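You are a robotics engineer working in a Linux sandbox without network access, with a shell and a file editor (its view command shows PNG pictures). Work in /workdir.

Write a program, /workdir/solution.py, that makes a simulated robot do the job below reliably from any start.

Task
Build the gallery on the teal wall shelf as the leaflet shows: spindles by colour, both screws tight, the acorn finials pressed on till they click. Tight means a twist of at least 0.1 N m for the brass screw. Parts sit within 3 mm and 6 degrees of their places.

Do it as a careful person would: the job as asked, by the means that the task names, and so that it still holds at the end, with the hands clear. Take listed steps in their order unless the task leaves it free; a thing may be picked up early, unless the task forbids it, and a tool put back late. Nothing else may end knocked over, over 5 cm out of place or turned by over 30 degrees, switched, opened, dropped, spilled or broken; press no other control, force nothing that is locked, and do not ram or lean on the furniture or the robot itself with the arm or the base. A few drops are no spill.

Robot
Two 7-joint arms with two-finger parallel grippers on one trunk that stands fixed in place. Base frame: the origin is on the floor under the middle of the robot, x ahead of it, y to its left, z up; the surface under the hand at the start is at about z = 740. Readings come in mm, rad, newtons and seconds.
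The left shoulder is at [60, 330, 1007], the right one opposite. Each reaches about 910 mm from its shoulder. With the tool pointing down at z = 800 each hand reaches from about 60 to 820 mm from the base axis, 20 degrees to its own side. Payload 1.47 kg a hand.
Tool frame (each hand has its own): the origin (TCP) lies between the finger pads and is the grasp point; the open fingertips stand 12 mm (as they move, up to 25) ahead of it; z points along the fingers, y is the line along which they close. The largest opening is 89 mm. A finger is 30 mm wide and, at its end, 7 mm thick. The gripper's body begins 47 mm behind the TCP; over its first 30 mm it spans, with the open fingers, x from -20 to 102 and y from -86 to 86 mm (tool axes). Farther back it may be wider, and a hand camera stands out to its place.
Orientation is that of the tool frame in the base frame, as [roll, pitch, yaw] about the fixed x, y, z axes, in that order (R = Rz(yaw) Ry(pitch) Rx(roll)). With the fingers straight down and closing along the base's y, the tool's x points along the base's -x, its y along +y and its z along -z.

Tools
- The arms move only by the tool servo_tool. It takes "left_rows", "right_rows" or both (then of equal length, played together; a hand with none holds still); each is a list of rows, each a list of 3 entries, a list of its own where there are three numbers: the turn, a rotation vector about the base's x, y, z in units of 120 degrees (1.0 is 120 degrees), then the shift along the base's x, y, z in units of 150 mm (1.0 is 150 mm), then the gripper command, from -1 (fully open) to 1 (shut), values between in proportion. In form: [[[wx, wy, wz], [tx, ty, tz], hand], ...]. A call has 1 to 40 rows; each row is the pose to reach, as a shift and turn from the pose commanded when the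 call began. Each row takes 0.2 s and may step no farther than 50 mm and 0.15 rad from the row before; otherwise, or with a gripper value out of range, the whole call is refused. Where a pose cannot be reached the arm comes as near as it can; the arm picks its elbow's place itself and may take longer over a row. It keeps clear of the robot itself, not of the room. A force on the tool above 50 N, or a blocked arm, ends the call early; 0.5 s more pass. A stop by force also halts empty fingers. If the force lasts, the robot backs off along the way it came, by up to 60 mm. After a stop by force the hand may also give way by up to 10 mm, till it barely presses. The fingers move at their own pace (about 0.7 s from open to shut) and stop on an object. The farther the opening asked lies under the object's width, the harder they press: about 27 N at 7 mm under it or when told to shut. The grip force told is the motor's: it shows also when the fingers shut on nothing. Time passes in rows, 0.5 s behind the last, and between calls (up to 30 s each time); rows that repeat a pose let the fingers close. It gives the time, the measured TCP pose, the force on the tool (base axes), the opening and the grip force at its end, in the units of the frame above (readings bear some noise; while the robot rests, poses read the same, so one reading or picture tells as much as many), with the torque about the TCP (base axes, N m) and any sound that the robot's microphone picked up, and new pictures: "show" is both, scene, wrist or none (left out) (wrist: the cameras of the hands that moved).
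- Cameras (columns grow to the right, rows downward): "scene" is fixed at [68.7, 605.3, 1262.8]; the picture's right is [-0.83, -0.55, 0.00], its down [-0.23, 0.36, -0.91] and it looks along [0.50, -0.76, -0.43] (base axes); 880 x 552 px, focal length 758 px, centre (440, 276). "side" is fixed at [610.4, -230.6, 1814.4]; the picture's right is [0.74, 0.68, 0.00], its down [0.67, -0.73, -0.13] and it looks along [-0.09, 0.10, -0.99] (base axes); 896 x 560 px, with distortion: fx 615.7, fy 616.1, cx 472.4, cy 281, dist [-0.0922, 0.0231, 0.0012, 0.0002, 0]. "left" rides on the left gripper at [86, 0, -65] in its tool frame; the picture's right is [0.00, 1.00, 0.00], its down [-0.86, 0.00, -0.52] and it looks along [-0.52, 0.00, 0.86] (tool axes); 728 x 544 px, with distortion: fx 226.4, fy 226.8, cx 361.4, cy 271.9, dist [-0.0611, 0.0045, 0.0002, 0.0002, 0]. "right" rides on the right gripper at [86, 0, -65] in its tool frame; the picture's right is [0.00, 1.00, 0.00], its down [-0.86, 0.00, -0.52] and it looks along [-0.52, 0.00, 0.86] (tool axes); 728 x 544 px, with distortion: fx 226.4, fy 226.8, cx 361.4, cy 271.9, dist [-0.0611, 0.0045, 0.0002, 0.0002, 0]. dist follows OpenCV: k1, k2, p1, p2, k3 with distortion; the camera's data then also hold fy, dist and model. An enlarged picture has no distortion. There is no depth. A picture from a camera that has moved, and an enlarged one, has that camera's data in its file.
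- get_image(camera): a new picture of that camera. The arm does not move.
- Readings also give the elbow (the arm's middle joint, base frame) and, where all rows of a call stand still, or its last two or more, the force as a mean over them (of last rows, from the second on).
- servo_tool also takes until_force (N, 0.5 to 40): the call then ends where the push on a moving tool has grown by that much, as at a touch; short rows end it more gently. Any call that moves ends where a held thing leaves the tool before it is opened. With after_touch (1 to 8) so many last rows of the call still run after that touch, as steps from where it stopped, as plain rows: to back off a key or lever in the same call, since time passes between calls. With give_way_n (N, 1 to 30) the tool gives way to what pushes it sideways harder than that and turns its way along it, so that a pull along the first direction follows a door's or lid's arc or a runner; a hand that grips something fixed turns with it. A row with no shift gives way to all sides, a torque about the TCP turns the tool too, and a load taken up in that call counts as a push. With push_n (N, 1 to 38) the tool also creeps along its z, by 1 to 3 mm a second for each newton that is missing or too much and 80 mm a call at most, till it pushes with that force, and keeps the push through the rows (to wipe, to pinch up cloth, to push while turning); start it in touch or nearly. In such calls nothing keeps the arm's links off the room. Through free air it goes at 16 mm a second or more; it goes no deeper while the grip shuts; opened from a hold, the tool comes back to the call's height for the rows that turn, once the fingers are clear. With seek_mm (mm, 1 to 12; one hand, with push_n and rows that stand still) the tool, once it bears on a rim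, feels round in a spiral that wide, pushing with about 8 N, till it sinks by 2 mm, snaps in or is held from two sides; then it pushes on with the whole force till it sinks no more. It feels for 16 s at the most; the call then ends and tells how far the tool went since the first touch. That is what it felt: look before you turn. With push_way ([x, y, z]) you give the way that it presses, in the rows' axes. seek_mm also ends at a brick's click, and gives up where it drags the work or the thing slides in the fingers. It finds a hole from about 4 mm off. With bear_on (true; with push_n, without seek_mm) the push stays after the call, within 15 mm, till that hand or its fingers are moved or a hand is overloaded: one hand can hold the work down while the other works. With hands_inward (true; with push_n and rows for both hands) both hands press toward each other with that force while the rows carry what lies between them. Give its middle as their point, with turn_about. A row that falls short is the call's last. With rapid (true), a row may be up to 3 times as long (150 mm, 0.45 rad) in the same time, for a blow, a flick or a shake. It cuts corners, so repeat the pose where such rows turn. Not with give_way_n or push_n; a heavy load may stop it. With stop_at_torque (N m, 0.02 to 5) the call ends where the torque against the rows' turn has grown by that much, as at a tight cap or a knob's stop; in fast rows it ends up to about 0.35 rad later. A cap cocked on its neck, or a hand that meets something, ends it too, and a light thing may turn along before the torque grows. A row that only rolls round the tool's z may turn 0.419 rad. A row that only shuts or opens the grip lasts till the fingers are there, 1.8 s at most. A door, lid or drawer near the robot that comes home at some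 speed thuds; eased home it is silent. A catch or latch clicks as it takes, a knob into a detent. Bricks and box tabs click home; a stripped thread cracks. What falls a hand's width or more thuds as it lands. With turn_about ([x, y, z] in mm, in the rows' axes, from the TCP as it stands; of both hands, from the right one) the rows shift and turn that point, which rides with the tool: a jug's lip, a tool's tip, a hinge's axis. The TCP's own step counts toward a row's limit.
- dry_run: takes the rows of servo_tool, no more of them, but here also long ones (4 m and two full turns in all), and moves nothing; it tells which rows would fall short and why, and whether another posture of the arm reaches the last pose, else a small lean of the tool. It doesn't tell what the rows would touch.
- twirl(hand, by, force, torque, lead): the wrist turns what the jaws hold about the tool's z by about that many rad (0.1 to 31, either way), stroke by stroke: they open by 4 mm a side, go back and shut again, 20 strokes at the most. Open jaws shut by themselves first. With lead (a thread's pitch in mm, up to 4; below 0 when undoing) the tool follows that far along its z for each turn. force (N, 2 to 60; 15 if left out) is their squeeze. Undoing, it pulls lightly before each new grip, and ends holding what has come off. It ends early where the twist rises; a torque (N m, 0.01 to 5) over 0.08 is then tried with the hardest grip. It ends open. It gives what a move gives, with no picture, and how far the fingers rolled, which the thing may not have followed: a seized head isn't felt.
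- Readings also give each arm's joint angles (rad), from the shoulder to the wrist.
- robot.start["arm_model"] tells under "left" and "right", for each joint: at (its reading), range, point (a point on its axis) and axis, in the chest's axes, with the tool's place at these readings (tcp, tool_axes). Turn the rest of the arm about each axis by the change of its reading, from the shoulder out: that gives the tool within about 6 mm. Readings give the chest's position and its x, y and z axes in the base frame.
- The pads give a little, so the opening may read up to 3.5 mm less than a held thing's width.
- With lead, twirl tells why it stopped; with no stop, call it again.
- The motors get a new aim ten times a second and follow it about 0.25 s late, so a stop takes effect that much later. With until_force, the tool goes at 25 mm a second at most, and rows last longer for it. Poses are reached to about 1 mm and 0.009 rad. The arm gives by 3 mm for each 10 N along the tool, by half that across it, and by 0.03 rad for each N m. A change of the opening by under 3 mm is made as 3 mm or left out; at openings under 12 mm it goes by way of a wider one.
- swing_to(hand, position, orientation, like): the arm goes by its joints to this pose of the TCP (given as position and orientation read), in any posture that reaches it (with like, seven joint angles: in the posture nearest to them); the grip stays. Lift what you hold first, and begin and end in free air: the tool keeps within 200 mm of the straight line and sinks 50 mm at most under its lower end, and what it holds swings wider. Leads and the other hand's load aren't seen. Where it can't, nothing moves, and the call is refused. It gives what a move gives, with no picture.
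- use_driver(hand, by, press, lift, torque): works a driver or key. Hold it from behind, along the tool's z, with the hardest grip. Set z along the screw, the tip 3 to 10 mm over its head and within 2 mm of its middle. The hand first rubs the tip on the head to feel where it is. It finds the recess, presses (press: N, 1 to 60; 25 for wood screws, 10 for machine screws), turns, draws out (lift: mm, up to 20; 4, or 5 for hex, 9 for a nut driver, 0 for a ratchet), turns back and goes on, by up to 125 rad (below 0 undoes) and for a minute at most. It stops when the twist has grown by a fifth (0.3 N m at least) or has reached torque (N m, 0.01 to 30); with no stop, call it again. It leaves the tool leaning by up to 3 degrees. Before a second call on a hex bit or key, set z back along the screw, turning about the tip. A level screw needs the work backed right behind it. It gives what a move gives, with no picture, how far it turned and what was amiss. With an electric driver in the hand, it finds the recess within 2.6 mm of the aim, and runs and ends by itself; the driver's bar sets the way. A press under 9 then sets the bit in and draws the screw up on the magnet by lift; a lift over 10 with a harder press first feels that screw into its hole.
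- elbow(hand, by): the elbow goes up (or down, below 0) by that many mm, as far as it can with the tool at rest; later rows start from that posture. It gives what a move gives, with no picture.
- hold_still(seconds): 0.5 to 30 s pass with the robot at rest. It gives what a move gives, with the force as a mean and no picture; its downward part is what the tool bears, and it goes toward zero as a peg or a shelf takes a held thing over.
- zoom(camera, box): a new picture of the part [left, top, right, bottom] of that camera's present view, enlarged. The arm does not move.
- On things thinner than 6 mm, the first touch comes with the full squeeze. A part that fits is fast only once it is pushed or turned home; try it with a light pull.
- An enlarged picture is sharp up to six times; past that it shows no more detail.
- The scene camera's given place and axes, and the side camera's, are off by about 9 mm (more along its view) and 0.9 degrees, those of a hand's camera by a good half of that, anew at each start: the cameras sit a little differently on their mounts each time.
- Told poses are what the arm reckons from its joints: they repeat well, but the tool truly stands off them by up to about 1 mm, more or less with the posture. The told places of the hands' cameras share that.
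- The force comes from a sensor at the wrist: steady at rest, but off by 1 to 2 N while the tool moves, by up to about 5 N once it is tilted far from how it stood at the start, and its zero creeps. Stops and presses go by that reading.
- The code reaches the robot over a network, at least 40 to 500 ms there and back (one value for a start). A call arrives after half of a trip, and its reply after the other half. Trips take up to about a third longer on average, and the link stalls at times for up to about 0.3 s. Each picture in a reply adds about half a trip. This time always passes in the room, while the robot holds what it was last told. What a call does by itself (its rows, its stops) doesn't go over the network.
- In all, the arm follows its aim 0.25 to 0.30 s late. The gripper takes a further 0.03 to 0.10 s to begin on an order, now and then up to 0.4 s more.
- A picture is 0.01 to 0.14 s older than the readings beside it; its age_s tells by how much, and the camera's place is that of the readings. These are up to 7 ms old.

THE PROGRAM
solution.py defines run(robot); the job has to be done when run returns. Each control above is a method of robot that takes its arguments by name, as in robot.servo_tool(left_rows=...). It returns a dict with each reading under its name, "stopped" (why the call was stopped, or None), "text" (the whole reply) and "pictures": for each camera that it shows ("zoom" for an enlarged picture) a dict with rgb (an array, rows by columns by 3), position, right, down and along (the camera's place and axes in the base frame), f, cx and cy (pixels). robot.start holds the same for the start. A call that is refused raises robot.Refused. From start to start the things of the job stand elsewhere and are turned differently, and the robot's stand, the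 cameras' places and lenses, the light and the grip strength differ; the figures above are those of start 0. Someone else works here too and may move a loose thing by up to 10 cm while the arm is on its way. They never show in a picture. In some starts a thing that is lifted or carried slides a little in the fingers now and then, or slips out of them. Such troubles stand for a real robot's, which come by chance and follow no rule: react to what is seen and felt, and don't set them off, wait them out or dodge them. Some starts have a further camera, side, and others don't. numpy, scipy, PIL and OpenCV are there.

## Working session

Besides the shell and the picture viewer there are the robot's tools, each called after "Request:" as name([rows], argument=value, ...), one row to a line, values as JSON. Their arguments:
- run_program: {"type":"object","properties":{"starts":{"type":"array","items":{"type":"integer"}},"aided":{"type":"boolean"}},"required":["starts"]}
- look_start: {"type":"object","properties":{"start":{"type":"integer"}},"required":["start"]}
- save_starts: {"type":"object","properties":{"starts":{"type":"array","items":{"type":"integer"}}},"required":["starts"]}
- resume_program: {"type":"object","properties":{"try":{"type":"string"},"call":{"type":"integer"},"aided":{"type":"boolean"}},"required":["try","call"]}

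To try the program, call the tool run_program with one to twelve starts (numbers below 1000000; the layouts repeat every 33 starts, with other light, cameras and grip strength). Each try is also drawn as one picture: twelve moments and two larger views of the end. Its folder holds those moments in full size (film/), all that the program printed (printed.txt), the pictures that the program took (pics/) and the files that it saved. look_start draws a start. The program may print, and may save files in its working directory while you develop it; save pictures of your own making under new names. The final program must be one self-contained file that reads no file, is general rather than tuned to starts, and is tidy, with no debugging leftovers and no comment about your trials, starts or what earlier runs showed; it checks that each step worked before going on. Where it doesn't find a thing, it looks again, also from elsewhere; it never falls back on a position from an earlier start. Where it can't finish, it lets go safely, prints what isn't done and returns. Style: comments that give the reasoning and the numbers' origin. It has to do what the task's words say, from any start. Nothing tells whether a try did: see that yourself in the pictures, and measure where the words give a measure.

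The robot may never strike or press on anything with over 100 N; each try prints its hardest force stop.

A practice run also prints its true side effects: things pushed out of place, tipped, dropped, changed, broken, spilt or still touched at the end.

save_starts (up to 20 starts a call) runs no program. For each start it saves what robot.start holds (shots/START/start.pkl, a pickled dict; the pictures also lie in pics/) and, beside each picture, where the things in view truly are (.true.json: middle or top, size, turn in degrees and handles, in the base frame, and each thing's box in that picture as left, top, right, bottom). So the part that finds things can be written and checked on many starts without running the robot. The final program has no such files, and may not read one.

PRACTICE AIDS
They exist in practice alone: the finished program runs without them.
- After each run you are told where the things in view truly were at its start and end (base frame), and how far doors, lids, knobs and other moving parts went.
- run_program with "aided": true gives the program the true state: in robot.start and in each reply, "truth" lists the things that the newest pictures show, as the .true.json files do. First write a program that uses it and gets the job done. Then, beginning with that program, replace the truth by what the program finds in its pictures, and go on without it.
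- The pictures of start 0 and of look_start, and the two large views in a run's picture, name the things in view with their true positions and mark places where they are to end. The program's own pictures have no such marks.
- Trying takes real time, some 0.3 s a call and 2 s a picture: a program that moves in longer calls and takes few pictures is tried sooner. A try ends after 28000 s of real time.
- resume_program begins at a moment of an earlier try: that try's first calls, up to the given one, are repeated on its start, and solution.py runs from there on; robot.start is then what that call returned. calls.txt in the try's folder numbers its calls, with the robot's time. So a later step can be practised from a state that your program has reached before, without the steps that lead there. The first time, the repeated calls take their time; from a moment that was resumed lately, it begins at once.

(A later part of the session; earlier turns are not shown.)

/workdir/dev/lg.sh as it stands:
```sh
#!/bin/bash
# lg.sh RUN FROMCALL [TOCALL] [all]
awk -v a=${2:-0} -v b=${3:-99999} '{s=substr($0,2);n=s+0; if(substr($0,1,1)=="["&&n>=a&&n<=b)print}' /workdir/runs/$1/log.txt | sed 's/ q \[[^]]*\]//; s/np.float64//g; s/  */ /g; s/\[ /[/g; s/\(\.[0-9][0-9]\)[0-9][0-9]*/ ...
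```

```bash
cd /workdir; cat src/h_job.py
```

```text
# ---------------------------------------------------------------------------------------------
# Looking, taking and putting
# ---------------------------------------------------------------------------------------------

ALONG_X = np.array([-20, 0, 20, 160, 180, 200]) * DEG  # hand yaws that lay the picture's long side along the board
# The pushes in N that end a descent. The arm's lag adds some 10 N, and the fingers hold 20 N by friction.
PUSH = {POST: 10, FERRULE: 6, SPINDLE: 10, RAIL: 10, SCREW: 8, FINIAL: 5}
FINIAL_PRESS = 18  # N; a finial clicks at 13 to 15
SEATED = 1.5  # a part that stops short by more than this stands on the rim; the lowest rim is 3 mm high


def tool_for(seat_pose, shape, held, tool):
    """The pose nearest to `tool` that has the held part at the seat."""
    part = tool @ held
    axis = np.cross(part[:3, 2], seat_pose[:3, 2])
    part = turned(part, unit(axis) * angle_between(part[:3, 2], seat_pose[:3, 2]), part[:3, 3])
    if shape.profile is None:
        period = 2 * np.pi / len(HOLDS[shape][0].faces)
        twist = azimuth((inverse(part) @ seat_pose)[:, 0])
        part = part @ frame(rz((twist + period / 2) % period - period / 2))
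    return frame(part[:3, :3], seat_pose[:3, 3]) @ inverse(held)


def furthest_move(shape, a, b):
    """How far the part's outline lies apart at two poses; a turned part may spin."""
    points = shape.points * ((1, 1, 1) if shape.profile is None else (0, 0, 1))
    return float(np.linalg.norm(apply(a, points) - apply(b, points), axis=1).max())


def measure_held(errand, view, others=Solids()):
    """Measures how the part lies in the fingers, where its weight or a push may have slid or swung it.

    One picture cannot tell a shift along the line of sight, so once the part has been seen in the
    hand, any change is put down to a slide up or down.
    """
    tool, held = view.tool, errand.held
    down, first_down = (unit(-pose[2, :3] * (1, 0, 1)) for pose in (tool, errand.pick))
    ways = [down] + [first_down] * (not errand.measured and angle_between(down, first_down) > 0.3)
    spread = (0.25, 0.3, 1.5, 0.01, 0.03, 0.01) if errand.measured else (0.7, 0.4, 0.7, 0.01, 0.03, 0.01)
    axes = tool[:3, :3] @ np.stack([np.cross(EY, down), EY, down], 1)
    grip = apply(held, np.mean(errand.hold.zone) * UP)
    for slides, swings, enough in ((range(-4, 11, 2), [0], 0.82), (range(-8, 27, 2), [0, -8, 8, -16, 16], 0.72)):
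        guesses = [(0.06 * bool(slide or swing), tool @ shifted(turned(held, swing * DEG * EY, grip), slide * way))
                   for way, slide, swing in itertools.product(ways, slides, swings)]
        share, pose = best_fit(errand.thing.shape, guesses, view, spread, others, axes=axes)
        log('held', '%.2f' % share, apply(inverse(tool) @ pose, errand.thing.shape.middle) - apply(held, errand.thing.shape.middle), turn_between(held, inverse(tool) @ pose) / DEG)
        if share > enough:
            errand.held, errand.measured = inverse(tool) @ pose, True
            errand.arm.load = apply(errand.held, errand.thing.shape.points)
            return
    raise Trouble(f"the {errand.thing.kind.name} is not seen in the fingers")


def feel_in(arm, goal, force, spots):
    """Lowers the tool to the goal; where its load lands on the rim, it tries again at the next of the spots.

    The fits are closer than the arm's repeatability of some 0.4 mm. Spot 0 is the goal itself, and
    the others wind outward from it like a sunflower's seeds. Gives how far short it ended.
    """
    for k in spots:
        aside = shifted(goal, 0.35 * np.sqrt(k) * rz(2.4 * k) @ EX)
        if k:
            arm.line(shifted(aside, (arm.pose[2, 3] - goal[2, 3] + 1.5) * UP))
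        arm.line(shifted(aside, -(2 + 0.4 * force) * UP), 2, until_force=force)
        short = arm.pose[2, 3] - goal[2, 3]
        log('peck', k, arm.pose[:3, 3] - goal[:3, 3], arm.value('wrist_force'))
        if short < SEATED:
            break
    return short


class Bench:
    """The two arms and what they know of the place."""

    def __init__(self, robot):
        self.left, self.right = self.arms = [Arm(robot, "left"), Arm(robot, "right")]
        self.world, self.steps = None, []
        self.focus = np.array([560, -80, 770.0])  # the place last worked at
        self.shelf_in_doubt = False
        self.homes = {}  # where the things that are not built in were first taken from

    # ----- looking

    def survey(self, arm, solids):
        """Four pictures from above that cover this arm's half of the board and the table around it."""
        views = []
        for x, y in ((-110, 70), (90, 70), (90, 340), (-110, 340)):
            centre = apply(self.world.shelf, (x, arm.side * y, -SHELF_HEIGHT))
            arm.look_from_above(centre, 340, solids, yaws=ALONG_X)
            views.append(arm.look_at(centre, 175))
        arm.park(solids)
        return views

    def get_ready(self, setbacks):
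        """Finds the shelf, calibrates both hands on it and takes stock. Each new try starts from another place."""
        ground = unknown_ground()
        middle = np.array([520, -80, 770.0]) + 90 * bool(setbacks) * rz(2.4 * len(setbacks)) @ EX
        self.left.park(ground)
        self.right.look_from_above(middle, 370, ground, yaws=ALONG_X)
        shelf = find_shelf(self.right.look_at(middle + 40 * EX, 420))
        self.world = world = World(calibrate(self.right, shelf))
        views = self.survey(self.right, ground)
        self.left.mount.offset = self.left.mount.offset + world.shelf[:3, 3] - calibrate(self.left, world.shelf)[:3, 3]
        views += self.survey(self.left, ground)
        world.find_board(views)
        world.find_long(RAILS, views, world.shelf[:3, 3], 400)
        world.find_long(DRIVERS, views, world.shelf[:3, 3], 400)
        world.find_long(LEAFLETS, views, apply(world.shelf, (330, 0, 0)), 200)
        for thing in world.find_small(views):  # each gets a close look before it is gripped
            if thing.merit > LIKELY / 2 and world.lacks(thing.kind) and world.has_room_for(thing):
                world.things.append(thing)
        self.steps = leaflet_steps(world.shelf)

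    def make_way_for(self, arm):
        (self.left if arm is self.right else self.right).park(self.world.solids())

    def arm_for(self, point):
        arm = min(self.arms, key=lambda arm: np.linalg.norm(arm.shoulder - point))
        self.make_way_for(arm)
        return arm

    def look_about(self, place, height, effort=6):
        """Takes in what lies about that place."""
        arm = self.arm_for(place)
        arm.look_from_above(place, height, self.world.solids())
        view = arm.look_at(place, 0.55 * height)
        self.world.observe(view, arm.look_at, effort)
        return view

    def search(self, kind, height):
        """Looks the table over patch by patch, the nearest first, for one more small part or for a long one."""
        world, views, known = self.world, [], len(self.world.loose(kind))
        patches = [apply(world.shelf, (x, y, -SHELF_HEIGHT)) for x in (-160, 0, 170) for y in range(-450, 451, 180)]
        for patch in [self.focus] + sorted(patches, key=lambda patch: np.linalg.norm(patch - self.focus)):
            with contextlib.suppress(Trouble):
                views.append(self.look_about(np.r_[patch[:2], world.board_top], height, 12 * (kind in SMALL_KINDS)))
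                if kind in LONG_KINDS:
                    world.find_long(kind, views, world.shelf[:3, 3], 400)
            log('search', kind.name, patch, len(world.loose(kind)))
            if len(world.loose(kind)) > known if kind in SMALL_KINDS else any(it.sure for it in world.loose(kind)):
                return

    def inspect(self, errand):
        """Looks at the errand's part from above, where it may have been moved; gives it and the camera's place."""
        arm, world, kind, place = errand.arm, self.world, errand.thing.kind, errand.thing.middle
        arm.look_from_above(place, 210, world.solids(), near=errand.q_pick)
        view = arm.look_at(place, NUDGE + 0.7 * kind.shape.radius * (kind in LONG_KINDS))
        world.observe(view, arm.look_at, 4)
        if kind in LONG_KINDS:
            world.find_long(kind, [view], place, NUDGE)
        thing = min(world.loose(kind), key=lambda other: np.linalg.norm(other.middle - place), default=None)
        if thing is not None and np.linalg.norm(thing.middle - place) < 30:
            thing.set_aside = errand.thing.set_aside
            if kind in SMALL_KINDS:
                world.things.remove(thing)
                thing = world.second_look(thing, arm.look_at(thing.middle, kind.shape.radius + 10), [kind])
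                world.things += [thing] if thing else []
            if thing is not None:
                log('inspect', thing.kind.name, thing.middle, thing.pose[:3, 2], np.array(thing.debug), 'moved', thing.middle - place)
                return thing, view.eye
        raise Trouble(f"the {kind.name} is not where it was")

    def follow_shelf(self):
        """Measures the shelf anew. It stands loose on its mat, and takes along what is built on it."""
        world, middle = self.world, apply(self.world.shelf, SHELF.middle * (1, 1, 0))
        arm = self.arm_for(middle)
        arm.look_from_above(middle, 270, world.solids())
        view = arm.look_at(middle, 230)
        built = [thing for thing in world.things if thing.seat is not None]
        whole = Group([(SHELF, world.shelf)] + [(thing.shape, thing.pose) for thing in built])

        def fitted(move):
            for reach in (4, 2):
                move = fit(whole, move, [view], (5, 5, 0.01, 1e-4, 1e-4, 0.03), reach, pivot=apply(move, middle))
            return agreement(whole, move, [view], tolerance=0.6)[0], move

        # Once the rail is on, it hides much of the shelf and is the better mark.
        shape, pose = next(((thing.shape, thing.pose) for thing in built if thing.kind is RAILS), (SHELF, world.shelf))
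        guesses = [turned(pose, twist * UP, middle) for twist in np.arange(-20, 20.1, 1) * DEG]
        found = Plan([view], pose[:3, 3], 330, 1.5).search(shape, guesses, NUDGE, pieces=200)
        share, move = max(map(fitted, [np.eye(4)] + [it @ inverse(pose) for _, it in found[:3]]), key=rating)
        log('shelf', share, apply(move, middle) - middle, turn_between(np.eye(4), move) / DEG)
        if share < 0.7:
            raise Trouble("the shelf is not seen")
        if furthest_move(SHELF, world.shelf, move @ world.shelf) > 2.5:  # less may be the arm's own error
            for holder in built + sum(self.steps, []):
                holder.pose = move @ holder.pose
            world.shelf = move @ world.shelf

    def measure_seat(self, view, seat, hiding=Solids()):
        """The seat's pose as this picture shows it, from the shelf and from what the part will touch there."""
        built = [(t.shape, t.pose) for t in self.world.things if t.seat is not None and t is not seat.thing]
        points = apply(seat.pose, seat.kind.shape.points)
        built.append((SHELF, self.world.shelf))
        touched = [shape.solids.moved(pose).distance(points).min() < 2 for shape, pose in built]
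        others = sum((shape.solids.moved(pose) for (shape, pose), it in zip(built, touched) if not it), hiding)
        group, spread = Group(list(itertools.compress(built, touched))), (1.5, 1.5, 0.3, 0.002, 0.002, 0.004)
        guesses = [(0, np.eye(4))] + [(0.15, frame(origin=way)) for way in circle(4.5, 6)]
        _, error = best_fit(group, guesses, view, spread, others, reach=3.5, pivot=seat.rim)
        error = fit(group, error, [view], spread, 1.5, others=others, pivot=seat.rim)
        if seat.kind is SCREWS:  # its hole is in the rail, which has play on the posts
            group = Group([part for part in built if part[0] is RAIL])
            error = fit(group, error, [view], spread, 1.5, others=hiding, pivot=apply(error, seat.rim))
        share, length = agreement(group, error, [view], others)
        log('seat', np.array([share, length]), apply(error, seat.rim) - seat.rim, turn_between(np.eye(4), error) * 1e3)
        self.shelf_in_doubt |= share < 0.45 or np.linalg.norm(apply(error, seat.rim) - seat.rim) > 4
        if share < 0.45 or length < 25:
            raise Trouble(f"the place of a {seat.kind.name} is not seen")
        return error @ seat.pose

    def sight(self, seat, view):
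        """The pose in which the picture shows the seat's part at or near its place, or None."""
        shape, others = seat.kind.shape, self.world.solids(seat.thing).near(seat.rim, 200)
        try:
            seen = self.measure_seat(view, seat, shape.solids.grown(0.5).moved(seat.pose))
        except Trouble:
            return None
        guesses = [(0.05 * way.any(), shifted(seen, way)) for way in (0 * UP, *circle(2, 4), 2 * UP, 4 * UP, 7 * UP)]
        others = others.moved(seen @ inverse(seat.pose))
        share, pose = best_fit(shape, guesses, view, (0.7, 0.7, 1, 0.03, 0.03, 0.03), others)
        log('SEATED?', seat.kind.name, '%.2f' % share, apply(pose, shape.middle) - apply(seen, shape.middle), turn_between(seen, pose) / DEG)
        return seat.pose @ inverse(seen) @ pose if share > 0.7 else None

    def face(self, seat):
        """Brings a camera in front of the seat and a little above, where nothing hides it; gives that arm."""
        arm, solids = self.arm_for(seat.rim), self.world.solids()
        for distance in (170, 220):
            eye = seat.rim + distance * self.world.shelf[:3, :3] @ unit(np.array([-1, 0, 0.8]))
            pose, q = arm.lookout(eye, seat.rim, solids)
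            if pose is not None:
                arm.travel(pose, q, solids)
                return arm
        raise Trouble(f"no camera gets a sight of the {seat.kind.name}")

    def look_into(self, seat, arm):
        """The pose of the seat's part, or None. What the first picture has against it, a second must bear out."""
        points = np.vstack([apply(seat.pose, seat.kind.shape.core), seat.rim + circle(35, 8)])
        pose = self.sight(seat, arm.look(points))
        return pose if seat.has(pose) else self.sight(seat, self.face(seat).look(points))

    def vacate(self, seat, pose):
        """The seat's part counts as loose again, at that pose if it was seen."""
        thing, seat.thing, seat.checked, self.focus = seat.thing, None, False, seat.rim
        thing.seat, thing.askew, thing.pose = None, True, thing.pose if pose is None else pose
        self.look_about(seat.rim, 220)
        raise Trouble(f"the {seat.kind.name} is not in its seat")

    def confirm(self, seat, arm):
        pose = self.look_into(seat, arm)
        if not seat.has(pose):
            self.vacate(seat, pose)

    # ----- taking a part

    def choose(self, seats, setbacks):
        """The handiest errand for one of the seats. What lies where there have been setbacks comes last."""
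        def wanted():
            return [thing for kind in kinds for thing in world.loose(kind)]

        def cheapest(things, seats):
            errands = [plan(self.arms, thing, [seat for seat in seats if seat.kind is thing.kind], world, self.arms)
                       for thing in things]
            return min(filter(None, errands), default=None, key=lambda errand: errand.cost - 3 * errand.thing.set_aside
                       + 4 * sum(np.linalg.norm(errand.thing.middle - place) < 15 for place in setbacks))

        world, kinds = self.world, list(dict.fromkeys(seat.kind for seat in seats))
        errand = cheapest(wanted(), seats)
        if errand is None:  # what is known may not lie quite as thought, and there may be more
            for thing in wanted():
                self.look_about(thing.middle, 200)
            for kind in [kind for kind in kinds if world.lacks(kind) or kind in LONG_KINDS][:1]:
                self.search(kind, (300 if kind in LONG_KINDS else 220) + 40 * (len(setbacks) % 3))
            errand = cheapest(wanted(), seats)
        if errand is None:  # a neighbour may be in the fingers' way
            errand = cheapest([other for kind in (FERRULES, SCREWS, FINIALS) for other in world.loose(kind) if any(
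                0 < thing.solids.distance(other.middle[None])[0] < 45 for thing in wanted())], [])
        if errand is None:
            raise NoGrip(f"no {kinds[0].name} is found that can be gripped")
        return errand

    def approach(self, arm, thing, seats, last_eye):
        """Brings the open fingers over the part and measures it from there; gives the errand to go by."""
        world, shape = self.world, thing.shape
        sight = (last_eye - thing.middle) / (last_eye - thing.middle)[2]
        for _ in range(3):
            errand = plan([arm], thing, seats, world, self.arms)
            if errand is None:
                raise Trouble(f"no grip on the {thing.kind.name} has room")
            log('plan', arm.name, type(errand.hold).__name__, '%.1f' % errand.cost, errand.pick[:3, 3], yt(errand.pick), errand.opening, '->', errand.seat.pose[:3, 3], yt(errand.place))
            arm.tried = [errand.pick, errand.place]
            above = shifted(errand.pick, clearing(thing.top, errand.pick, errand.opening) * UP)
            arm.set_grip(errand.opening)
            arm.go_over(above, errand.q_pick, world.solids())
            if hidden_share(arm, above, thing.core, world.solids(thing)) > 0.6:  # as behind the backboard
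                return errand
            view, before = arm.look_at(thing.middle, shape.radius + 10), thing.pose
            # From above it is hard to tell whether a thing at the board's edge is on the board or beside it.
            at_edge = abs(world.beyond_board(thing.middle)) < shape.radius + 5
            foot = apply(before, shape.points)[:, 2].min()
            guesses = [(0.01 * abs(lift), shifted(before, lift * sight))
                       for lift in np.linspace(-1, 1, 5) * BOARD_THICKNESS
                       if not lift or at_edge and world.table - 1.5 < foot + lift < world.board_top + 1.5]
            spread = world.spread(thing) if thing.kind in LONG_KINDS else (2, 2, 0.4, 0.04, 0.04, 0.1)
            others = world.solids(thing).near(thing.middle, 150)
            share, pose = best_fit(shape, guesses, view, spread, others, tolerance=0.45, reach=2.5)
            log('approach', apply(pose, shape.middle), pose[:3, 2], share, furthest_move(shape, before, pose))
            if share < 0.5:
                raise Trouble(f"the {thing.kind.name} is not under the fingers")
            thing.pose = pose
            if furthest_move(shape, before, pose) < 2:
                break
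        errand.pick = shifted(errand.pick, (thing.middle - apply(before, shape.middle)) * (1, 1, 0))
        return errand

    def pick(self, errand):
        """Shuts the fingers on the part and notes how it lies in them."""
        arm, thing, above = errand.arm, errand.thing, errand.arm.aimed
        if arm.line(errand.pick, 8, until_force=4):
            if arm.pose[2, 3] - errand.pick[2, 3] > 2.5:
                arm.move(above)
                raise Trouble(f"the fingers met something at the {thing.kind.name}")
            arm.rise(0.7)
        arm.set_grip(0)
        if abs(arm.opening - errand.hold.width) > 3.5:  # the pads give by that much at the most
            arm.set_grip(errand.opening)
            arm.move(above)
            raise Trouble(f"the fingers did not get the {thing.kind.name}")
        held = inverse(arm.pose) @ thing.pose
        if (errand.place @ held)[:3, 2] @ errand.seat.pose[:3, 2] < 0 and thing.shape is FERRULE:  # either end up
            held = held @ frame(ry(np.pi), FERRULE_HEIGHT * UP)
        log('picked', held[:3, 3], held[:3, 2], arm.value('wrist_force'))
        errand.pick, errand.held = arm.pose, errand.hold.squared(thing.shape, held)
        arm.load, thing.pose, thing.askew = apply(errand.held, thing.shape.points), arm.pose @ errand.held, False
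        if thing.kind is DRIVERS:
            self.homes.setdefault(DRIVERS, thing.pose)
        self.world.things.remove(thing)

    @contextlib.contextmanager
    def holding(self, seats, setbacks):
        """Takes up a part for one of the seats, if need be after setting it or a neighbour aside.

        If it is still in the hand afterwards, it goes back.
        """
        for _ in range(4):
            errand = self.choose(seats, setbacks)
            self.focus = errand.thing.middle
            self.make_way_for(errand.arm)
            thing, eye = self.inspect(errand)
            errand = self.approach(errand.arm, thing, [seat for seat in seats if seat.kind is thing.kind], eye)
            self.pick(errand)
            try:
                errand.arm.rise(40, 10)
                if errand.seat in seats:
                    yield errand
                    return
                self.set_aside(errand)
            finally:
                if errand.held is not None:
                    self.put_back(errand)
        raise Trouble(f"no grip takes a {seats[0].kind.name} to its place")

    # ----- putting it down

    def let_go(self, errand, pose):
        arm, thing = errand.arm, errand.thing
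        arm.load, errand.held, thing.pose = np.zeros((0, 3)), None, pose
        self.world.things.append(thing)
        arm.set_grip(errand.hold.width + 2 * SLACK)
        arm.rise(max(clearing(thing.top, arm.pose, arm.opening), 15))

    def put_back(self, errand):
        """Takes the part back to where it came from or, if it has slipped out, looks where it fell."""
        arm, thing = errand.arm, errand.thing
        with contextlib.suppress(Trouble):
            arm.rise(30)
        for home in (self.homes.get(thing.kind, thing.pose), thing.pose, None):
            with contextlib.suppress(Trouble):
                if len(arm.load):
                    goal = shifted(arm.aimed, (self.world.table - apply(arm.aimed, arm.load)[:, 2].min()) * UP)
                    if home is not None:  # with no way back, it is set down right here
                        goal = tool_for(home, thing.shape, errand.held, errand.pick)
                        arm.go_over(shifted(goal, 40 * UP), errand.q_pick, self.world.solids())
                    short = feel_in(arm, goal, 3, range(8 if thing.shape is SPINDLE else 1))  # the rack has holes too
                    if short < 25 or home is None:
                        return self.let_go(errand, arm.pose @ errand.held)
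        if errand.held is not None:
            self.focus, arm.load = np.r_[arm.pose[:2, 3], self.world.board_top], np.zeros((0, 3))
            arm.set_grip(FULL_OPENING / 2)
            self.look_about(self.focus, 260)

    def set_aside(self, errand):
        arm = errand.arm
        arm.go_over(shifted(errand.place, 25 * UP), errand.q_place, self.world.solids())
        arm.line(shifted(errand.place, -1 * UP), 5, until_force=3)
        errand.thing.set_aside = True
        self.let_go(errand, arm.pose @ errand.held)

    def goal_for(self, errand, seen):
        """The tool's pose that has the part at the seat as seen, unless that takes the arm down onto the board."""
        arm = errand.arm
        goal = tool_for(seen, errand.thing.shape, errand.held, arm.aimed)
        q = arm.follow(arm.aimed, goal, arm.joints)
        if q is not None and arm.link_room(q, self.world.solids()) < -3:
            raise Trouble(f"the {errand.thing.kind.name} has swung too far in the fingers")
        return goal

    def line_up(self, errand, seen):
        """Measures part and seat in one picture, so that the arm's error drops out; gives the seat's pose."""
        arm, seat, shape = errand.arm, errand.seat, errand.thing.shape
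        hover = seat.hover - 40 * self.world.shelf[:3, 0] * (shape is RAIL)  # right over its seat, the rail hides it
        for _ in range(3):
            arm.move(shifted(self.goal_for(errand, seen), hover), 10)
            view = arm.look(np.vstack([apply(arm.pose @ errand.held, shape.points), seat.rim + circle(45, 8)]))
            measure_held(errand, view)
            part = view.tool @ errand.held
            seen = self.measure_seat(view, seat, shape.solids.grown(0.5).moved(part))
            if furthest_move(shape, part, shifted(self.goal_for(errand, seen) @ errand.held, hover)) < 4.5:
                break
        return seen

    def insert(self, errand):
        arm, seat, shape, seen = errand.arm, errand.seat, errand.thing.shape, errand.seat.pose
        in_front = 40 * self.world.shelf[:3, 0] * (shape is RAIL)
        above = shifted(tool_for(seen, shape, errand.held, errand.place), seat.hover - in_front)
        arm.go_over(above, errand.q_place, self.world.solids())
        clicks, spots = arm.clicks, itertools.count(1)
        for attempt in range(6):
            seen = self.line_up(errand, seen)
            goal = self.goal_for(errand, seen)
            if shape is RAIL:
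                arm.move(shifted(goal, seat.hover), 10)
            arm.move(shifted(goal, (seat.entry + 2) * UP), 6)
            if shape is FINIAL:  # its socket is a millimetre wider all round than the screw's head
                arm.line(shifted(goal, -3 * UP), 2, until_force=PUSH[shape])
                if arm.clicks == clicks:
                    arm.press(FINIAL_PRESS)
                if arm.clicks > clicks:
                    break
            elif shape is SCREW:  # each landing swings it a little between the pads, so it is looked at again
                miss = feel_in(arm, goal, PUSH[shape], [max(attempt - 1, 0)]) - seat.entry
                sight = unit(errand.held[:3, 3] - arm.camera[:3, 3])
                drop = -arm.pose[2, :3] @ sight
                if abs(miss) < 5 and drop > 0.5:  # on the rail, the tip's height tells how far it is from the camera
                    errand.held = shifted(errand.held, miss / drop * sight)
            else:
                feel_in(arm, goal, PUSH[shape], [0, *itertools.islice(spots, 3)])
            # A part that stands on the rim may have slid up in the fingers while the tool went all the way.
            # A screw that is halfway in drops once it is let go; drawn up again, it may jam and lift the rail.
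            allowed = {FINIAL: SEATED + 1, SCREW: seat.entry / 2}.get(shape, SEATED)
            if arm.pose[2, 3] - goal[2, 3] < allowed:
                view = arm.look(np.vstack([apply(arm.pose @ errand.held, shape.points), seat.rim + circle(25, 8)]))
                with contextlib.suppress(Trouble):
                    measure_held(errand, view, self.world.solids().near(seat.rim, 150).moved(seen @ inverse(seat.pose)))
                part = arm.pose @ errand.held
                if part[2, 3] - seen[2, 3] < allowed and angle_between(part[:3, 2], UP) < 8 * DEG:
                    break
            arm.line(shifted(arm.aimed, (seen[2, 3] + seat.hover[2] - (arm.pose @ errand.held)[2, 3]) * UP), 10)
        else:
            raise Trouble(f"the {seat.kind.name} does not go in")
        log('INSERTED', seat.kind.name, (arm.pose @ errand.held)[:3, 3] - seen[:3, 3], arm.value('wrist_force'), arm.clicks - clicks)
        seat.thing, errand.thing.seat, seat.fast = errand.thing, seat, shape is FINIAL and arm.clicks > clicks
        self.let_go(errand, seat.pose)
        if not seat.fast:
            self.confirm(seat, arm)
```

```bash
cd /workdir; grep -n "tip at\|TWIST\|CROSS\|driver\|TROUBLE\|swung\|swing " runs/029_start80/log.txt | cut -c1-200 | head -90
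```

```text
138:[141  278.2] TROUBLE the ferrule is not under the fingers 
211:[198  386.5] TROUBLE the ferrule is not where it was 
764:[636 1214.8] inspect screwdriver [ 723.73 -362.35  762.04] [-0.   -1.    0.06] [  0.97 466.39   1.  ] moved [ 0.53  0.   -0.04]
774:[643 1230.6] swing 1.6 348 40 [ 0.23 -0.11  0.14  2.39 -2.14  0.66  2.44]
780:[650 1240.3] driver 1.85 0.74 [-149.23   -0.5    53.16] [-1.5 -0.5]
782:[650 1240.3] CROSS -21.05847292844447 
783:[650 1240.3] swing 1.3 -18 40 [ 0.49 -0.08 -0.07  2.37 -1.97  0.78  2.34]
789:[657 1248.4] driver 1.92 0.77 [-149.16   -0.5    53.4 ] [-0.25  0.  ]
791:[657 1248.4] CROSS -21.88698103374864 
795:[660 1254.7] tip at [ 0.42 -0.1  -2.22]
798:[662 1261.0] swung None [ 0.93 -0.73 -2.95]
801:[664 1264.5] swung None [ 0.94 -0.51 -3.01]
816:[678 1294.8] TWIST 0.30574283565113025 
817:[678 1294.8] swing 1.6 18 40 [ 0.72  0.21 -0.05  1.99 -2.32  0.48  2.49]
823:[685 1302.9] driver 1.91 0.79 [-149.23   -0.5    53.16] [0.25 0.  ]
825:[685 1302.9] CROSS -33.94259758878826 
826:[685 1302.9] swing 2.4 59 40 [-0.62  1.06  1.35  1.74 -2.66 -0.04  1.57]
835:[695 1316.6] driver 1.53 1.07 [-149.37   -0.5    52.68] [0.5 0. ]
837:[695 1316.6] CROSS -31.925616276880547 
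841:[698 1322.7] tip at [-0.05 -0.08 -2.33]
844:[700 1328.1] swung stopped in row 11 (right hand): the torque grew by the amount asked; the commanded pose is now the measured one [ 0.19  0.14 -3.06]
847:[702 1331.6] swung None [ 0.51  0.21 -3.16]
852:[706 1340.5] TWIST 0.04966513162453449 
853:[706 1340.5] swing 1.6 18 40 [ 0.68  0.22 -0.01  1.99 -2.33  0.49  2.49]
862:[716 1355.2] driver 0.70 0.56 [-146.12   -0.5    64.49] [-12.25   0.  ]
864:[716 1355.2] CROSS 40.89718986438271 
865:[716 1355.2] swing 2.3 44 40 [-0.65  0.84  1.37  1.92 -2.52  0.28  1.72]
874:[726 1368.7] driver 1.43 0.74 [-145.95   -0.75   64.96] [-0.5  -0.25]
876:[726 1368.7] CROSS 40.393608241208035 
880:[729 1375.5] tip at [ 0.01  1.23 -7.5 ]
883:[731 1380.8] swung stopped in row 12 (right hand): the torque grew by the amount asked; the commanded pose is now the measured one [ 0.49  1.4  -7.43]
886:[733 1384.3] swung None [ 0.71  1.46 -7.7 ]
891:[737 1393.2] TWIST 0.05115058560083556 
892:[737 1393.2] swing 1.6 18 40 [ 0.66  0.22 -0.02  1.95 -2.18  0.38  2.34]
901:[747 1406.5] driver 1.87 0.63 [-146.04   -0.25   64.72] [0.25 0.5 ]
903:[747 1406.5] CROSS 15.170697118397385 
904:[747 1406.5] swing 1.4 18 40 [ 0.61  0.22  0.04  1.95 -2.19  0.39  2.34]
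910:[754 1414.2] driver 1.90 0.67 [-146.04    0.     64.72] [0.   0.25]
912:[754 1414.2] CROSS 16.684422750013706 
916:[757 1421.1] tip at [ 0.46  0.26 -7.47]
919:[759 1424.2] swung stopped in row 5 (right hand): the torque grew by the amount asked; the commanded pose is now the measured one [ 0.55  0.05 -7.41]
922:[761 1427.7] swung None [ 0.71  0.24 -7.41]
927:[765 1436.6] TWIST -0.017288334160221058 
928:[765 1436.6] swing 1.4 18 40 [ 0.61  0.22  0.04  1.95 -2.19  0.39  2.34]
934:[772 1443.3] driver 1.91 0.63 [-146.04    0.     64.72] [0. 0.]
936:[772 1443.3] CROSS 8.379686879022866 
937:[772 1443.3] swing 1.3 11 40 [ 0.78  0.23 -0.1   1.96 -1.98  0.5   2.23]
943:[779 1451.9] driver 1.90 0.62 [-146.04   -0.25   64.72] [ 0.   -0.25]
945:[779 1451.9] CROSS 8.42428138719546 
949:[782 1459.4] tip at [ 0.62  0.22 -7.36]
952:[784 1463.8] swung stopped in row 8 (right hand): the torque grew by the amount asked; the commanded pose is now the measured one [ 1.35  0.09 -7.4 ]
955:[786 1467.3] swung None [ 1.    0.45 -7.49]
960:[790 1476.2] TWIST -0.02044063436562791 
961:[790 1476.2] swing 1.4 18 40 [ 0.63  0.22  0.02  1.95 -2.19  0.39  2.34]
967:[797 1483.4] driver 1.87 0.63 [-146.21    0.     64.25] [0.5  0.25]
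969:[797 1483.4] CROSS -2.811187979462571 
970:[797 1483.4] swing 2.3 60 40 [-0.55  0.92  1.22  1.68 -2.48 -0.15  1.51]
979:[807 1496.9] driver 1.18 0.84 [-146.21    0.5    64.25] [0.  0.5]
981:[807 1496.9] CROSS -2.740278052685894 
985:[810 1503.6] tip at [ 0.69  0.49 -6.61]
988:[812 1509.1] swung None [ 1.56  0.23 -6.55]
991:[814 1512.6] swung None [ 1.32  0.72 -6.67]
996:[818 1521.7] TWIST 0.059993615813949096 
997:[818 1521.7] swing 1.6 18 40 [ 0.55  0.22  0.1   1.96 -2.2   0.4   2.34]
1006:[828 1536.8] driver 1.89 0.67 [-146.46    0.25   63.55] [ 0.75 -0.25]
1008:[828 1536.8] CROSS -2.9258274659248853 
1009:[828 1536.8] swing 2.1 30 40 [ 0.24  0.24  0.38  1.9  -2.69  0.25  2.64]
1015:[835 1545.5] driver 1.84 0.69 [-146.46   -0.25   63.55] [ 0.  -0.5]
1017:[835 1545.5] CROSS -2.7232243320764 
1021:[838 1553.0] tip at [ 0.04  0.62 -6.48]
1024:[840 1558.3] swung stopped in row 14 (right hand): the torque grew by the amount asked; the commanded pose is now the measured one [ 0.4   0.19 -7.57]
1027:[842 1561.9] swung None [ 0.92 -0.01 -7.57]
1032:[846 1570.8] TWIST 0.1582284255328919 
1044:[857 1595.5] inspect screwdriver [ 722.45 -367.95  761.77] [-0.02 -1.    0.07] [  0.96 468.67   1.  ] moved [-2.23 -4.08 -1.03]
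```

```bash
cd /workdir; grep -n "stroke\|touch" runs/029_start66/log.txt | cut -c1-200 | head -40;  grep -n "stroke\|touch" runs/029_start82/log.txt | cut -c1-200 | head -40
```

```text
639:[540 1064.8] touch [ 0.06 -0.53  0.33] yaw 9 tilt -0
644:[544 1074.9] stroke 
649:[548 1085.2] stroke 
654:[552 1096.0] stroke 
659:[556 1106.3] stroke 
664:[560 1116.5] stroke 
669:[564 1126.8] stroke 
674:[568 1136.9] stroke 
679:[572 1147.2] stroke 
684:[576 1157.5] stroke 
689:[580 1168.1] stroke 
694:[584 1178.2] stroke 
699:[588 1188.3] stroke 
714:[600 1210.5] touch [ 0.63 -0.34  0.24] yaw -34 tilt -0
719:[604 1220.7] stroke 
724:[608 1230.9] stroke 
729:[612 1241.1] stroke 
734:[616 1251.4] stroke 
739:[620 1261.5] stroke 
744:[624 1271.7] stroke 
749:[628 1282.1] stroke 
754:[632 1292.5] stroke 
759:[636 1302.7] stroke 
764:[640 1313.0] stroke 
769:[644 1321.7] stroke 
774:[648 1331.9] stroke 
638:[539  888.9] touch [ 0.35 -0.58  0.25] yaw 8 tilt -0
643:[543  898.0] stroke 
648:[547  907.2] stroke 
653:[551  916.8] stroke 
658:[555  925.9] stroke 
663:[559  935.1] stroke 
668:[563  944.4] stroke 
673:[567  953.5] stroke 
678:[571  962.7] stroke 
683:[575  972.1] stroke 
688:[579  981.6] stroke 
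693:[583  990.9] stroke 
698:[587 1000.1] stroke 
713:[599 1018.8] touch [-0.28  0.64  0.17] yaw -29 tilt -0
718:[603 1028.0] stroke 
723:[607 1037.2] stroke 
728:[611 1046.5] stroke 
733:[615 1055.7] stroke 
738:[619 1065.8] stroke 
743:[623 1075.1] stroke 
748:[627 1084.3] stroke 
753:[631 1093.5] stroke 
758:[635 1103.2] stroke 
763:[639 1112.7] stroke 
768:[643 1122.3] stroke 
773:[647 1131.5] stroke 
```

```bash
cd /workdir; W=190 dev/lg.sh 029_start80 695 735 all
```

```text
695 view 138 right f 1245
695 driver 1.53 1.07 [-149.37 -0.5 52.68] [0.5 0. ]
695 head 0.95 [1.68 0.12 -0.01]
695 CROSS -31.92 
696 r sv 3 p [603.2 48.2 1036.9] yaw 59 tilt 74 w 31.9 24.3 F [3.1 2.2 2. ] T [-0.41 0.28 0.2 ] 
697 r sv 3 p [603.8 48.1 1021.5] yaw 59 tilt 74 w 31.9 24.6 F [2.8 2.5 2.1] T [-0.43 0.28 0.15] 
698 r sv 8 {'until_force': 4} p [603.9 48.3 1015. ] yaw 59 tilt 74 w 31.9 24.0 F [2.3 2.8 3.3] T [-0.39 0.28 0.09] STOP6 force 
698 tip at [-0.05 -0.08 -2.33]
699 r sv 1 p [603.7 48.3 1014.9] yaw 59 tilt 74 w 31.9 24.3 F [1.8 1.8 8.8] T [-0.47 0.33 0.08] 
700 r sv 14 {'stop_at_torque': 0.5} p [599.6 51.7 1014.2] yaw 31 tilt 75 w 31.9 24.1 F [2.3 0.9 3.7] T [-0.23 0.5 0.08] STOP11 the torque grew by the amount asked; the commanded pose is 
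700 swung STOP11 the torque grew by the amount asked; the commanded pose is now the measured one [0.19 0.14 -3.06]
701 twist [-0.24 0.51 0.09] [2.2 0.8 3.7]
702 r sv 2 p [600.5 50.9 1014.1] yaw 36 tilt 75 w 31.9 23.8 F [2.2 1.4 3.7] T [-0.25 0.49 0.06] 
702 swung None [0.51 0.21 -3.16]
703 twist [-0.28 0.48 0.06] [2.2 1.2 3.5]
704 r sv 13 p [600.6 51.1 1020.1] yaw 36 tilt 75 w 31.9 24.3 F [2.6 1. 3. ] T [-0.34 0.51 0.09] 
705 drawn out 0.89
706 r sv 3 p [600.8 50.9 1051.1] yaw 36 tilt 75 w 31.9 23.9 F [2.8 1. 2.7] T [-0.31 0.49 0.11] 
706 TWIST 0.04 
706 swing 1.6 18 40 [0.68 0.22 -0.01 1.99 -2.33 0.49 2.49]
707 r sv 5 p [600.7 50.9 1201. ] yaw 36 tilt 75 w 31.7 23.6 F [2.2 1.3 2.9] T [-0.34 0.48 0.01] 
708 r swing_to p [583.7 114.1 1018.8] yaw 33 tilt 58 w 31.7 23.9 F [1.7 0.7 2.5] T [-0.2 0.47 0.01] 
709 r swing_to p [598.6 54.3 1200.8] yaw 18 tilt 74 w 31.7 23.4 F [2.1 0. 2.7] T [-0.12 0.54 0.08] 
710 r sv 5 p [598.7 54.6 1057.4] yaw 18 tilt 75 w 31.7 23.3 F [2.4 -0.2 2.9] T [-0.12 0.59 0.12] 
711 r sv 1 p [603. 39.8 1057. ] yaw 18 tilt 74 w 31.7 24.4 F [2.2 -0.3 2.6] T [-0.1 0.54 0.13] 
713 view 139 right f 1244
714 r sv 1 p [586.3 66.3 1056.8] yaw 18 tilt 74 w 31.7 23.4 F [2. -0.1 3.1] T [-0.13 0.58 0.09] 
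716 view 140 right f 1243
716 driver 0.70 0.56 [-146.12 -0.5 64.49] [-12.25 0. ]
716 head 0.93 [1.59 0.08 -0.01]
716 CROSS 40.89 
716 swing 2.3 44 40 [-0.65 0.84 1.37 1.92 -2.52 0.28 1.72]
717 r sv 2 p [586.1 65.8 1106.5] yaw 18 tilt 75 w 31.7 23.3 F [2.3 -0.4 2.1] T [-0.09 0.46 0.14] 
718 r swing_to p [589.4 80.9 1026.4] yaw 32 tilt 63 w 31.7 23.3 F [1.9 1.1 2.5] T [-0.26 0.46 0.01] 
719 r swing_to p [601.5 50. 1107.7] yaw 44 tilt 70 w 31.7 23.7 F [2.4 1.2 2.3] T [-0.35 0.4 0.08] 
720 r sv 2 p [601.1 49.9 1059.5] yaw 44 tilt 70 w 31.7 23.7 F [2.2 1.8 2.7] T [-0.38 0.43 0.03] 
721 r sv 1 p [611.4 39.7 1058.9] yaw 44 tilt 70 w 31.7 23.8 F [2.7 1. 1.8] T [-0.28 0.37 0.14] 
723 view 141 right f 1265
724 r sv 1 p [585.3 54.9 1058.7] yaw 44 tilt 70 w 31.7 23.7 F [2.3 1.4 2.6] T [-0.37 0.42 0.07] 
726 view 142 right f 1262
726 driver 1.43 0.74 [-145.95 -0.75 64.96] [-0.5 -0.25]
726 head 0.92 [1.53 -0.15 -0.01]
726 CROSS 40.39 
727 r sv 3 p [600.9 50.5 1038.8] yaw 44 tilt 70 w 31.7 23.7 F [2.3 1.7 2.2] T [-0.35 0.38 0.05] 
728 r sv 3 p [601.3 50. 1022.5] yaw 44 tilt 70 w 31.7 24.1 F [2.7 1.4 2.6] T [-0.37 0.44 0.1 ] 
729 r sv 8 {'until_force': 4} p [600.8 50. 1011.1] yaw 44 tilt 70 w 31.7 24.2 F [2.7 1.9 4. ] T [-0.34 0.39 0.03] STOP8 force 
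729 tip at [0.01 1.23 -7.5 ]
730 r sv 1 p [601.1 50.1 1011.1] yaw 44 tilt 70 w 31.7 23.6 F [1.8 0.6 10. ] T [-0.47 0.51 0.07] 
731 r sv 14 {'stop_at_torque': 0.5} p [598.4 55.7 1011.2] yaw 16 tilt 70 w 31.7 23.3 F [2.6 -0.9 3.3] T [-0.23 0.51 0.08] STOP12 the torque grew by the amount asked; the commanded pose is 
731 swung STOP12 the torque grew by the amount asked; the commanded pose is now the measured one [0.49 1.4 -7.43]
732 twist [-0.09 0.53 0.09] [2.2 -0.1 3.5]
733 r sv 2 p [598.7 54.5 1010.9] yaw 21 tilt 70 w 31.7 23.7 F [2.1 0.2 4.1] T [-0.18 0.57 0.06] 
733 swung None [0.71 1.46 -7.7 ]
734 twist [-0.17 0.58 0.05] [2. 0.4 4. ]
735 r sv 13 p [599. 54.4 1016.8] yaw 21 tilt 70 w 31.7 23.8 F [2.2 0.2 2.6] T [-0.15 0.53 0.07] 
```

```bash
cd /workdir; W=170 dev/lg.sh 029_start66 598 655 all | cut -c1-170
```

```text
598 view 129 left f 1007
598 seat [0.99 191.17] [2.16 -0.63 -0.49] [-0.57 0.49 -4.87]
599 l sv 1 p [560.7 6.2 885.9] yaw -34 tilt -0 w 23.2 0.1 F [-0.6 0. 1.1] T [-0.01 -0.1 0. ] 
600 l sv 5 {'until_force': 2.5} p [561.2 6.4 880.5] yaw -34 tilt -0 w 23.2 0.1 F [-0.7 0.2 1.7] T [-0.03 -0.09 0.01] STOP4 force 
600 touch [0.63 -0.34 0.24] yaw -34 tilt -0
601 l sv 14 p [559.5 6.9 881.1] yaw 80 tilt 0 w 23.2 0.0 F [-0.7 0.1 0.8] T [-0.04 -0.12 -0.01] 
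602 l sv 1 p [560.2 7.2 881.7] yaw 80 tilt -0 w 10.8 27.3 F [-1.2 -0.1 1. ] T [-0.03 -0.09 0.01] 
603 l sv 14 p [560.1 7.3 881.2] yaw -149 tilt 0 w 10.8 28.4 F [-1.2 -0.2 0.9] T [0.01 -0.11 0. ] 
604 l sv 1 p [559.9 7.2 881.2] yaw -149 tilt 0 w 23.2 0.1 F [-0.8 -0.2 0.7] T [0.02 -0.13 0. ] 
604 stroke 
605 l sv 14 p [559.8 7. 881.2] yaw 80 tilt 0 w 23.2 0.0 F [-0.6 0.2 1.2] T [-0.02 -0.11 0. ] 
606 l sv 1 p [560.2 6.8 881.3] yaw 80 tilt 0 w 10.8 27.8 F [-1.1 0. 1. ] T [-0.02 -0.15 0. ] 
607 l sv 14 p [560. 7. 880.8] yaw -149 tilt 0 w 10.8 27.8 F [-1.1 -0.5 0.7] T [0. -0.1 0. ] 
608 l sv 1 p [560.1 7. 880.8] yaw -149 tilt 0 w 23.2 0.0 F [-0.7 0. 0.7] T [0. -0.12 0. ] 
608 stroke 
609 l sv 14 p [559.6 6.6 882.3] yaw 80 tilt 0 w 23.2 0.1 F [-0.6 -0.1 1.3] T [0.01 -0.1 0. ] 
610 l sv 1 p [560.4 6.7 881.5] yaw 80 tilt 0 w 10.8 27.7 F [-1. -0.3 1.2] T [0.03 -0.15 0. ] 
611 l sv 14 p [559.9 7.4 880.6] yaw -149 tilt -0 w 10.8 28.1 F [-0.7 -0.2 0.9] T [-0.01 -0.04 0. ] 
612 l sv 1 p [559.9 7.4 880.6] yaw -149 tilt -0 w 22.4 0.0 F [-0.3 0.1 1.1] T [-0.03 -0.05 0. ] 
612 stroke 
613 l sv 14 p [560.2 7.9 881.1] yaw 80 tilt 0 w 22.4 0.0 F [-0.6 0.2 0.9] T [-0.02 -0.11 0. ] 
614 l sv 1 p [560.1 7.4 881.2] yaw 80 tilt 0 w 10.4 27.7 F [-0.9 0.2 0.9] T [-0.04 -0.14 0. ] 
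615 l sv 14 p [560. 6.9 880.7] yaw -149 tilt 0 w 10.4 27.5 F [-2.2 -1.3 1.2] T [0.04 -0.07 0.02] 
616 l sv 1 p [560. 6.9 880.8] yaw -149 tilt -0 w 22.4 0.0 F [-0.7 -0.3 0.9] T [0.04 -0.13 0. ] 
616 stroke 
617 l sv 14 p [560.1 6.8 881.5] yaw 80 tilt -0 w 22.4 0.0 F [-0.8 0.3 0.9] T [-0.05 -0.14 0. ] 
618 l sv 1 p [559.9 6.8 881.3] yaw 80 tilt -0 w 10.8 28.2 F [-0.7 0. 0.9] T [-0.01 -0.12 0. ] 
619 l sv 14 p [560.3 6.9 880.9] yaw -149 tilt 0 w 10.8 27.6 F [-1.1 0. 1.1] T [0.02 -0.08 0.01] 
620 l sv 1 p [560.2 6.8 881. ] yaw -149 tilt 0 w 22.4 0.0 F [-0.5 -0.2 0.8] T [0.03 -0.08 0. ] 
620 stroke 
621 l sv 14 p [560.2 7.2 881.7] yaw 80 tilt 0 w 22.4 0.0 F [-0.8 -0.2 1.2] T [0.02 -0.14 0. ] 
622 l sv 1 p [560.3 7. 881.5] yaw 80 tilt 0 w 10.8 27.7 F [-0.8 -0.2 1. ] T [0. -0.11 0. ] 
623 l sv 14 p [559.5 7.2 880.6] yaw -149 tilt 0 w 10.8 28.0 F [-1.2 -0.4 0.9] T [0.04 -0.09 0. ] 
624 l sv 1 p [559.8 6.8 880.7] yaw -149 tilt 0 w 22.4 0.1 F [-0.6 -0.3 0.8] T [0.04 -0.11 0. ] 
624 stroke 
625 l sv 14 p [559.6 6.9 881.1] yaw 80 tilt 0 w 22.4 0.0 F [-1. 0. 0.7] T [0.01 -0.16 0. ] 
626 l sv 1 p [560. 6.8 881.5] yaw 80 tilt 0 w 10.8 28.1 F [-0.8 0. 0.8] T [0.01 -0.11 0. ] 
627 l sv 14 p [559.8 6.9 880.8] yaw -149 tilt 0 w 10.8 27.7 F [-1.1 -0.2 0.5] T [-0.01 -0.07 0.01] 
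628 l sv 1 p [559.8 6.8 880.8] yaw -149 tilt 0 w 22.4 0.0 F [-1. -0.5 0.5] T [0.06 -0.16 0. ] 
628 stroke 
629 l sv 14 p [559.7 7. 881.6] yaw 80 tilt 0 w 22.4 0.0 F [-0.6 -0.4 0.8] T [0.05 -0.1 0. ] 
630 l sv 1 p [559.7 6.9 881.7] yaw 80 tilt 0 w 10.4 28.1 F [-0.7 -0.3 1.1] T [0.03 -0.1 0.01] 
631 l sv 14 p [559.8 6.7 881.2] yaw -149 tilt 0 w 10.4 27.9 F [-1.1 0.1 0.7] T [0.05 -0.08 0.01] 
632 l sv 1 p [559.8 6.7 881.1] yaw -149 tilt 0 w 22.8 0.1 F [-0.7 -0.2 0.9] T [0.03 -0.12 0. ] 
632 stroke 
633 l sv 14 p [560.4 7.6 881.4] yaw 80 tilt -0 w 22.8 0.0 F [-0.7 -0.4 0.6] T [0.06 -0.13 0. ] 
634 l sv 1 p [560.2 7.4 881.4] yaw 80 tilt -0 w 10.8 28.4 F [-0.6 -0.5 0.7] T [0.06 -0.13 0. ] 
635 l sv 14 p [559.7 6.8 881.1] yaw -149 tilt 0 w 10.8 27.7 F [-1.4 -0.6 1.1] T [0.06 -0.13 0. ] 
636 l sv 1 p [559.7 6.8 881.1] yaw -149 tilt 0 w 23.2 0.0 F [-0.8 -0.3 0.9] T [0.04 -0.14 0. ] 
636 stroke 
637 l sv 14 p [560. 6.9 881.2] yaw 80 tilt -0 w 23.2 0.1 F [-0.8 -0.4 0.7] T [0.06 -0.13 0. ] 
638 l sv 1 p [559.9 6.7 881.3] yaw 80 tilt -0 w 10.4 27.6 F [-0.7 -0.5 0.6] T [0.07 -0.12 0. ] 
639 l sv 14 p [559.9 7.3 881. ] yaw -149 tilt -0 w 10.4 28.0 F [-1.1 -0.8 0.7] T [0.09 -0.11 0.03] 
640 l sv 1 p [560. 7.3 881. ] yaw -149 tilt -0 w 23.2 0.1 F [-0.9 -0.6 0.6] T [0.09 -0.14 0. ] 
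640 stroke 
641 l sv 14 p [559.7 6.5 882. ] yaw 80 tilt -0 w 23.2 0.1 F [-0.7 -0.3 1. ] T [0.06 -0.11 -0.01] 
642 l sv 1 p [559.7 6.6 882.2] yaw 80 tilt -0 w 10.8 28.3 F [-1.3 -0.3 1.6] T [0.05 -0.18 -0.01] 
643 l sv 14 p [560.3 6.7 883.6] yaw 68 tilt -0 w 0.0 22.4 F [-0.8 -0.1 1.6] T [0.01 -0.11 -0.01] STOP3 the held thing left the tool; the commanded pose is now the 
644 l sv 1 p [560.3 6.7 883.5] yaw 68 tilt -0 w 22.8 0.1 F [-0.7 -0.4 0.9] T [0.05 -0.11 0. ] 
644 stroke 
645 l sv 14 p [560.5 6.2 881.2] yaw 80 tilt -0 w 22.8 0.1 F [-0.6 -0.7 0.9] T [0.09 -0.11 0. ] 
646 l sv 1 p [560.6 6.4 881.1] yaw 80 tilt -0 w 10.8 28.1 F [-0.8 -0.4 0.7] T [0.11 -0.12 0. ] 
647 l sv 14 p [560.6 7.2 880.8] yaw -149 tilt -0 w 10.4 27.6 F [-0.7 0.3 1. ] T [0.08 -0.15 0.03] 
648 l sv 1 p [561.1 6.4 880.9] yaw -149 tilt 0 w 22.8 0.0 F [-0.6 -0.2 1. ] T [0.03 -0.1 0. ] 
648 stroke 
649 l sv 2 p [560.7 7.3 905.2] yaw -149 tilt 0 w 22.8 0.1 F [-0.9 0.1 0.9] T [-0.03 -0.15 0. ] 
651 view 130 left f 1261
651 seat [0.96 191.56] [1.5 -0.56 -0.36] [-0.01 -0.92 -5.91]
651 SEATED? screw 0.94 [-0.39 0.37 -1.26] [-1.94 1.64 -0. ]
651 CHECKPOINT 651 15 cpu 204
652 l swing_to p [542.6 411.8 986.9] yaw -45 tilt -3 w 22.8 0.1 F [-0.7 -0.2 0.6] T [0.02 -0.12 -0.01] 
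653 l swing_to p [289. 619.6 1027.5] yaw 60 tilt 0 w 22.8 0.1 F [-0.3 -0.7 1.1] T [0.1 -0.06 0. ] 
654 r sv 14 p [639.6 -368.2 879.1] yaw -60 tilt 19 w 23.2 0.0 F [1.4 -0.3 -1.1] T [0. 0.15 -0.03] 
```

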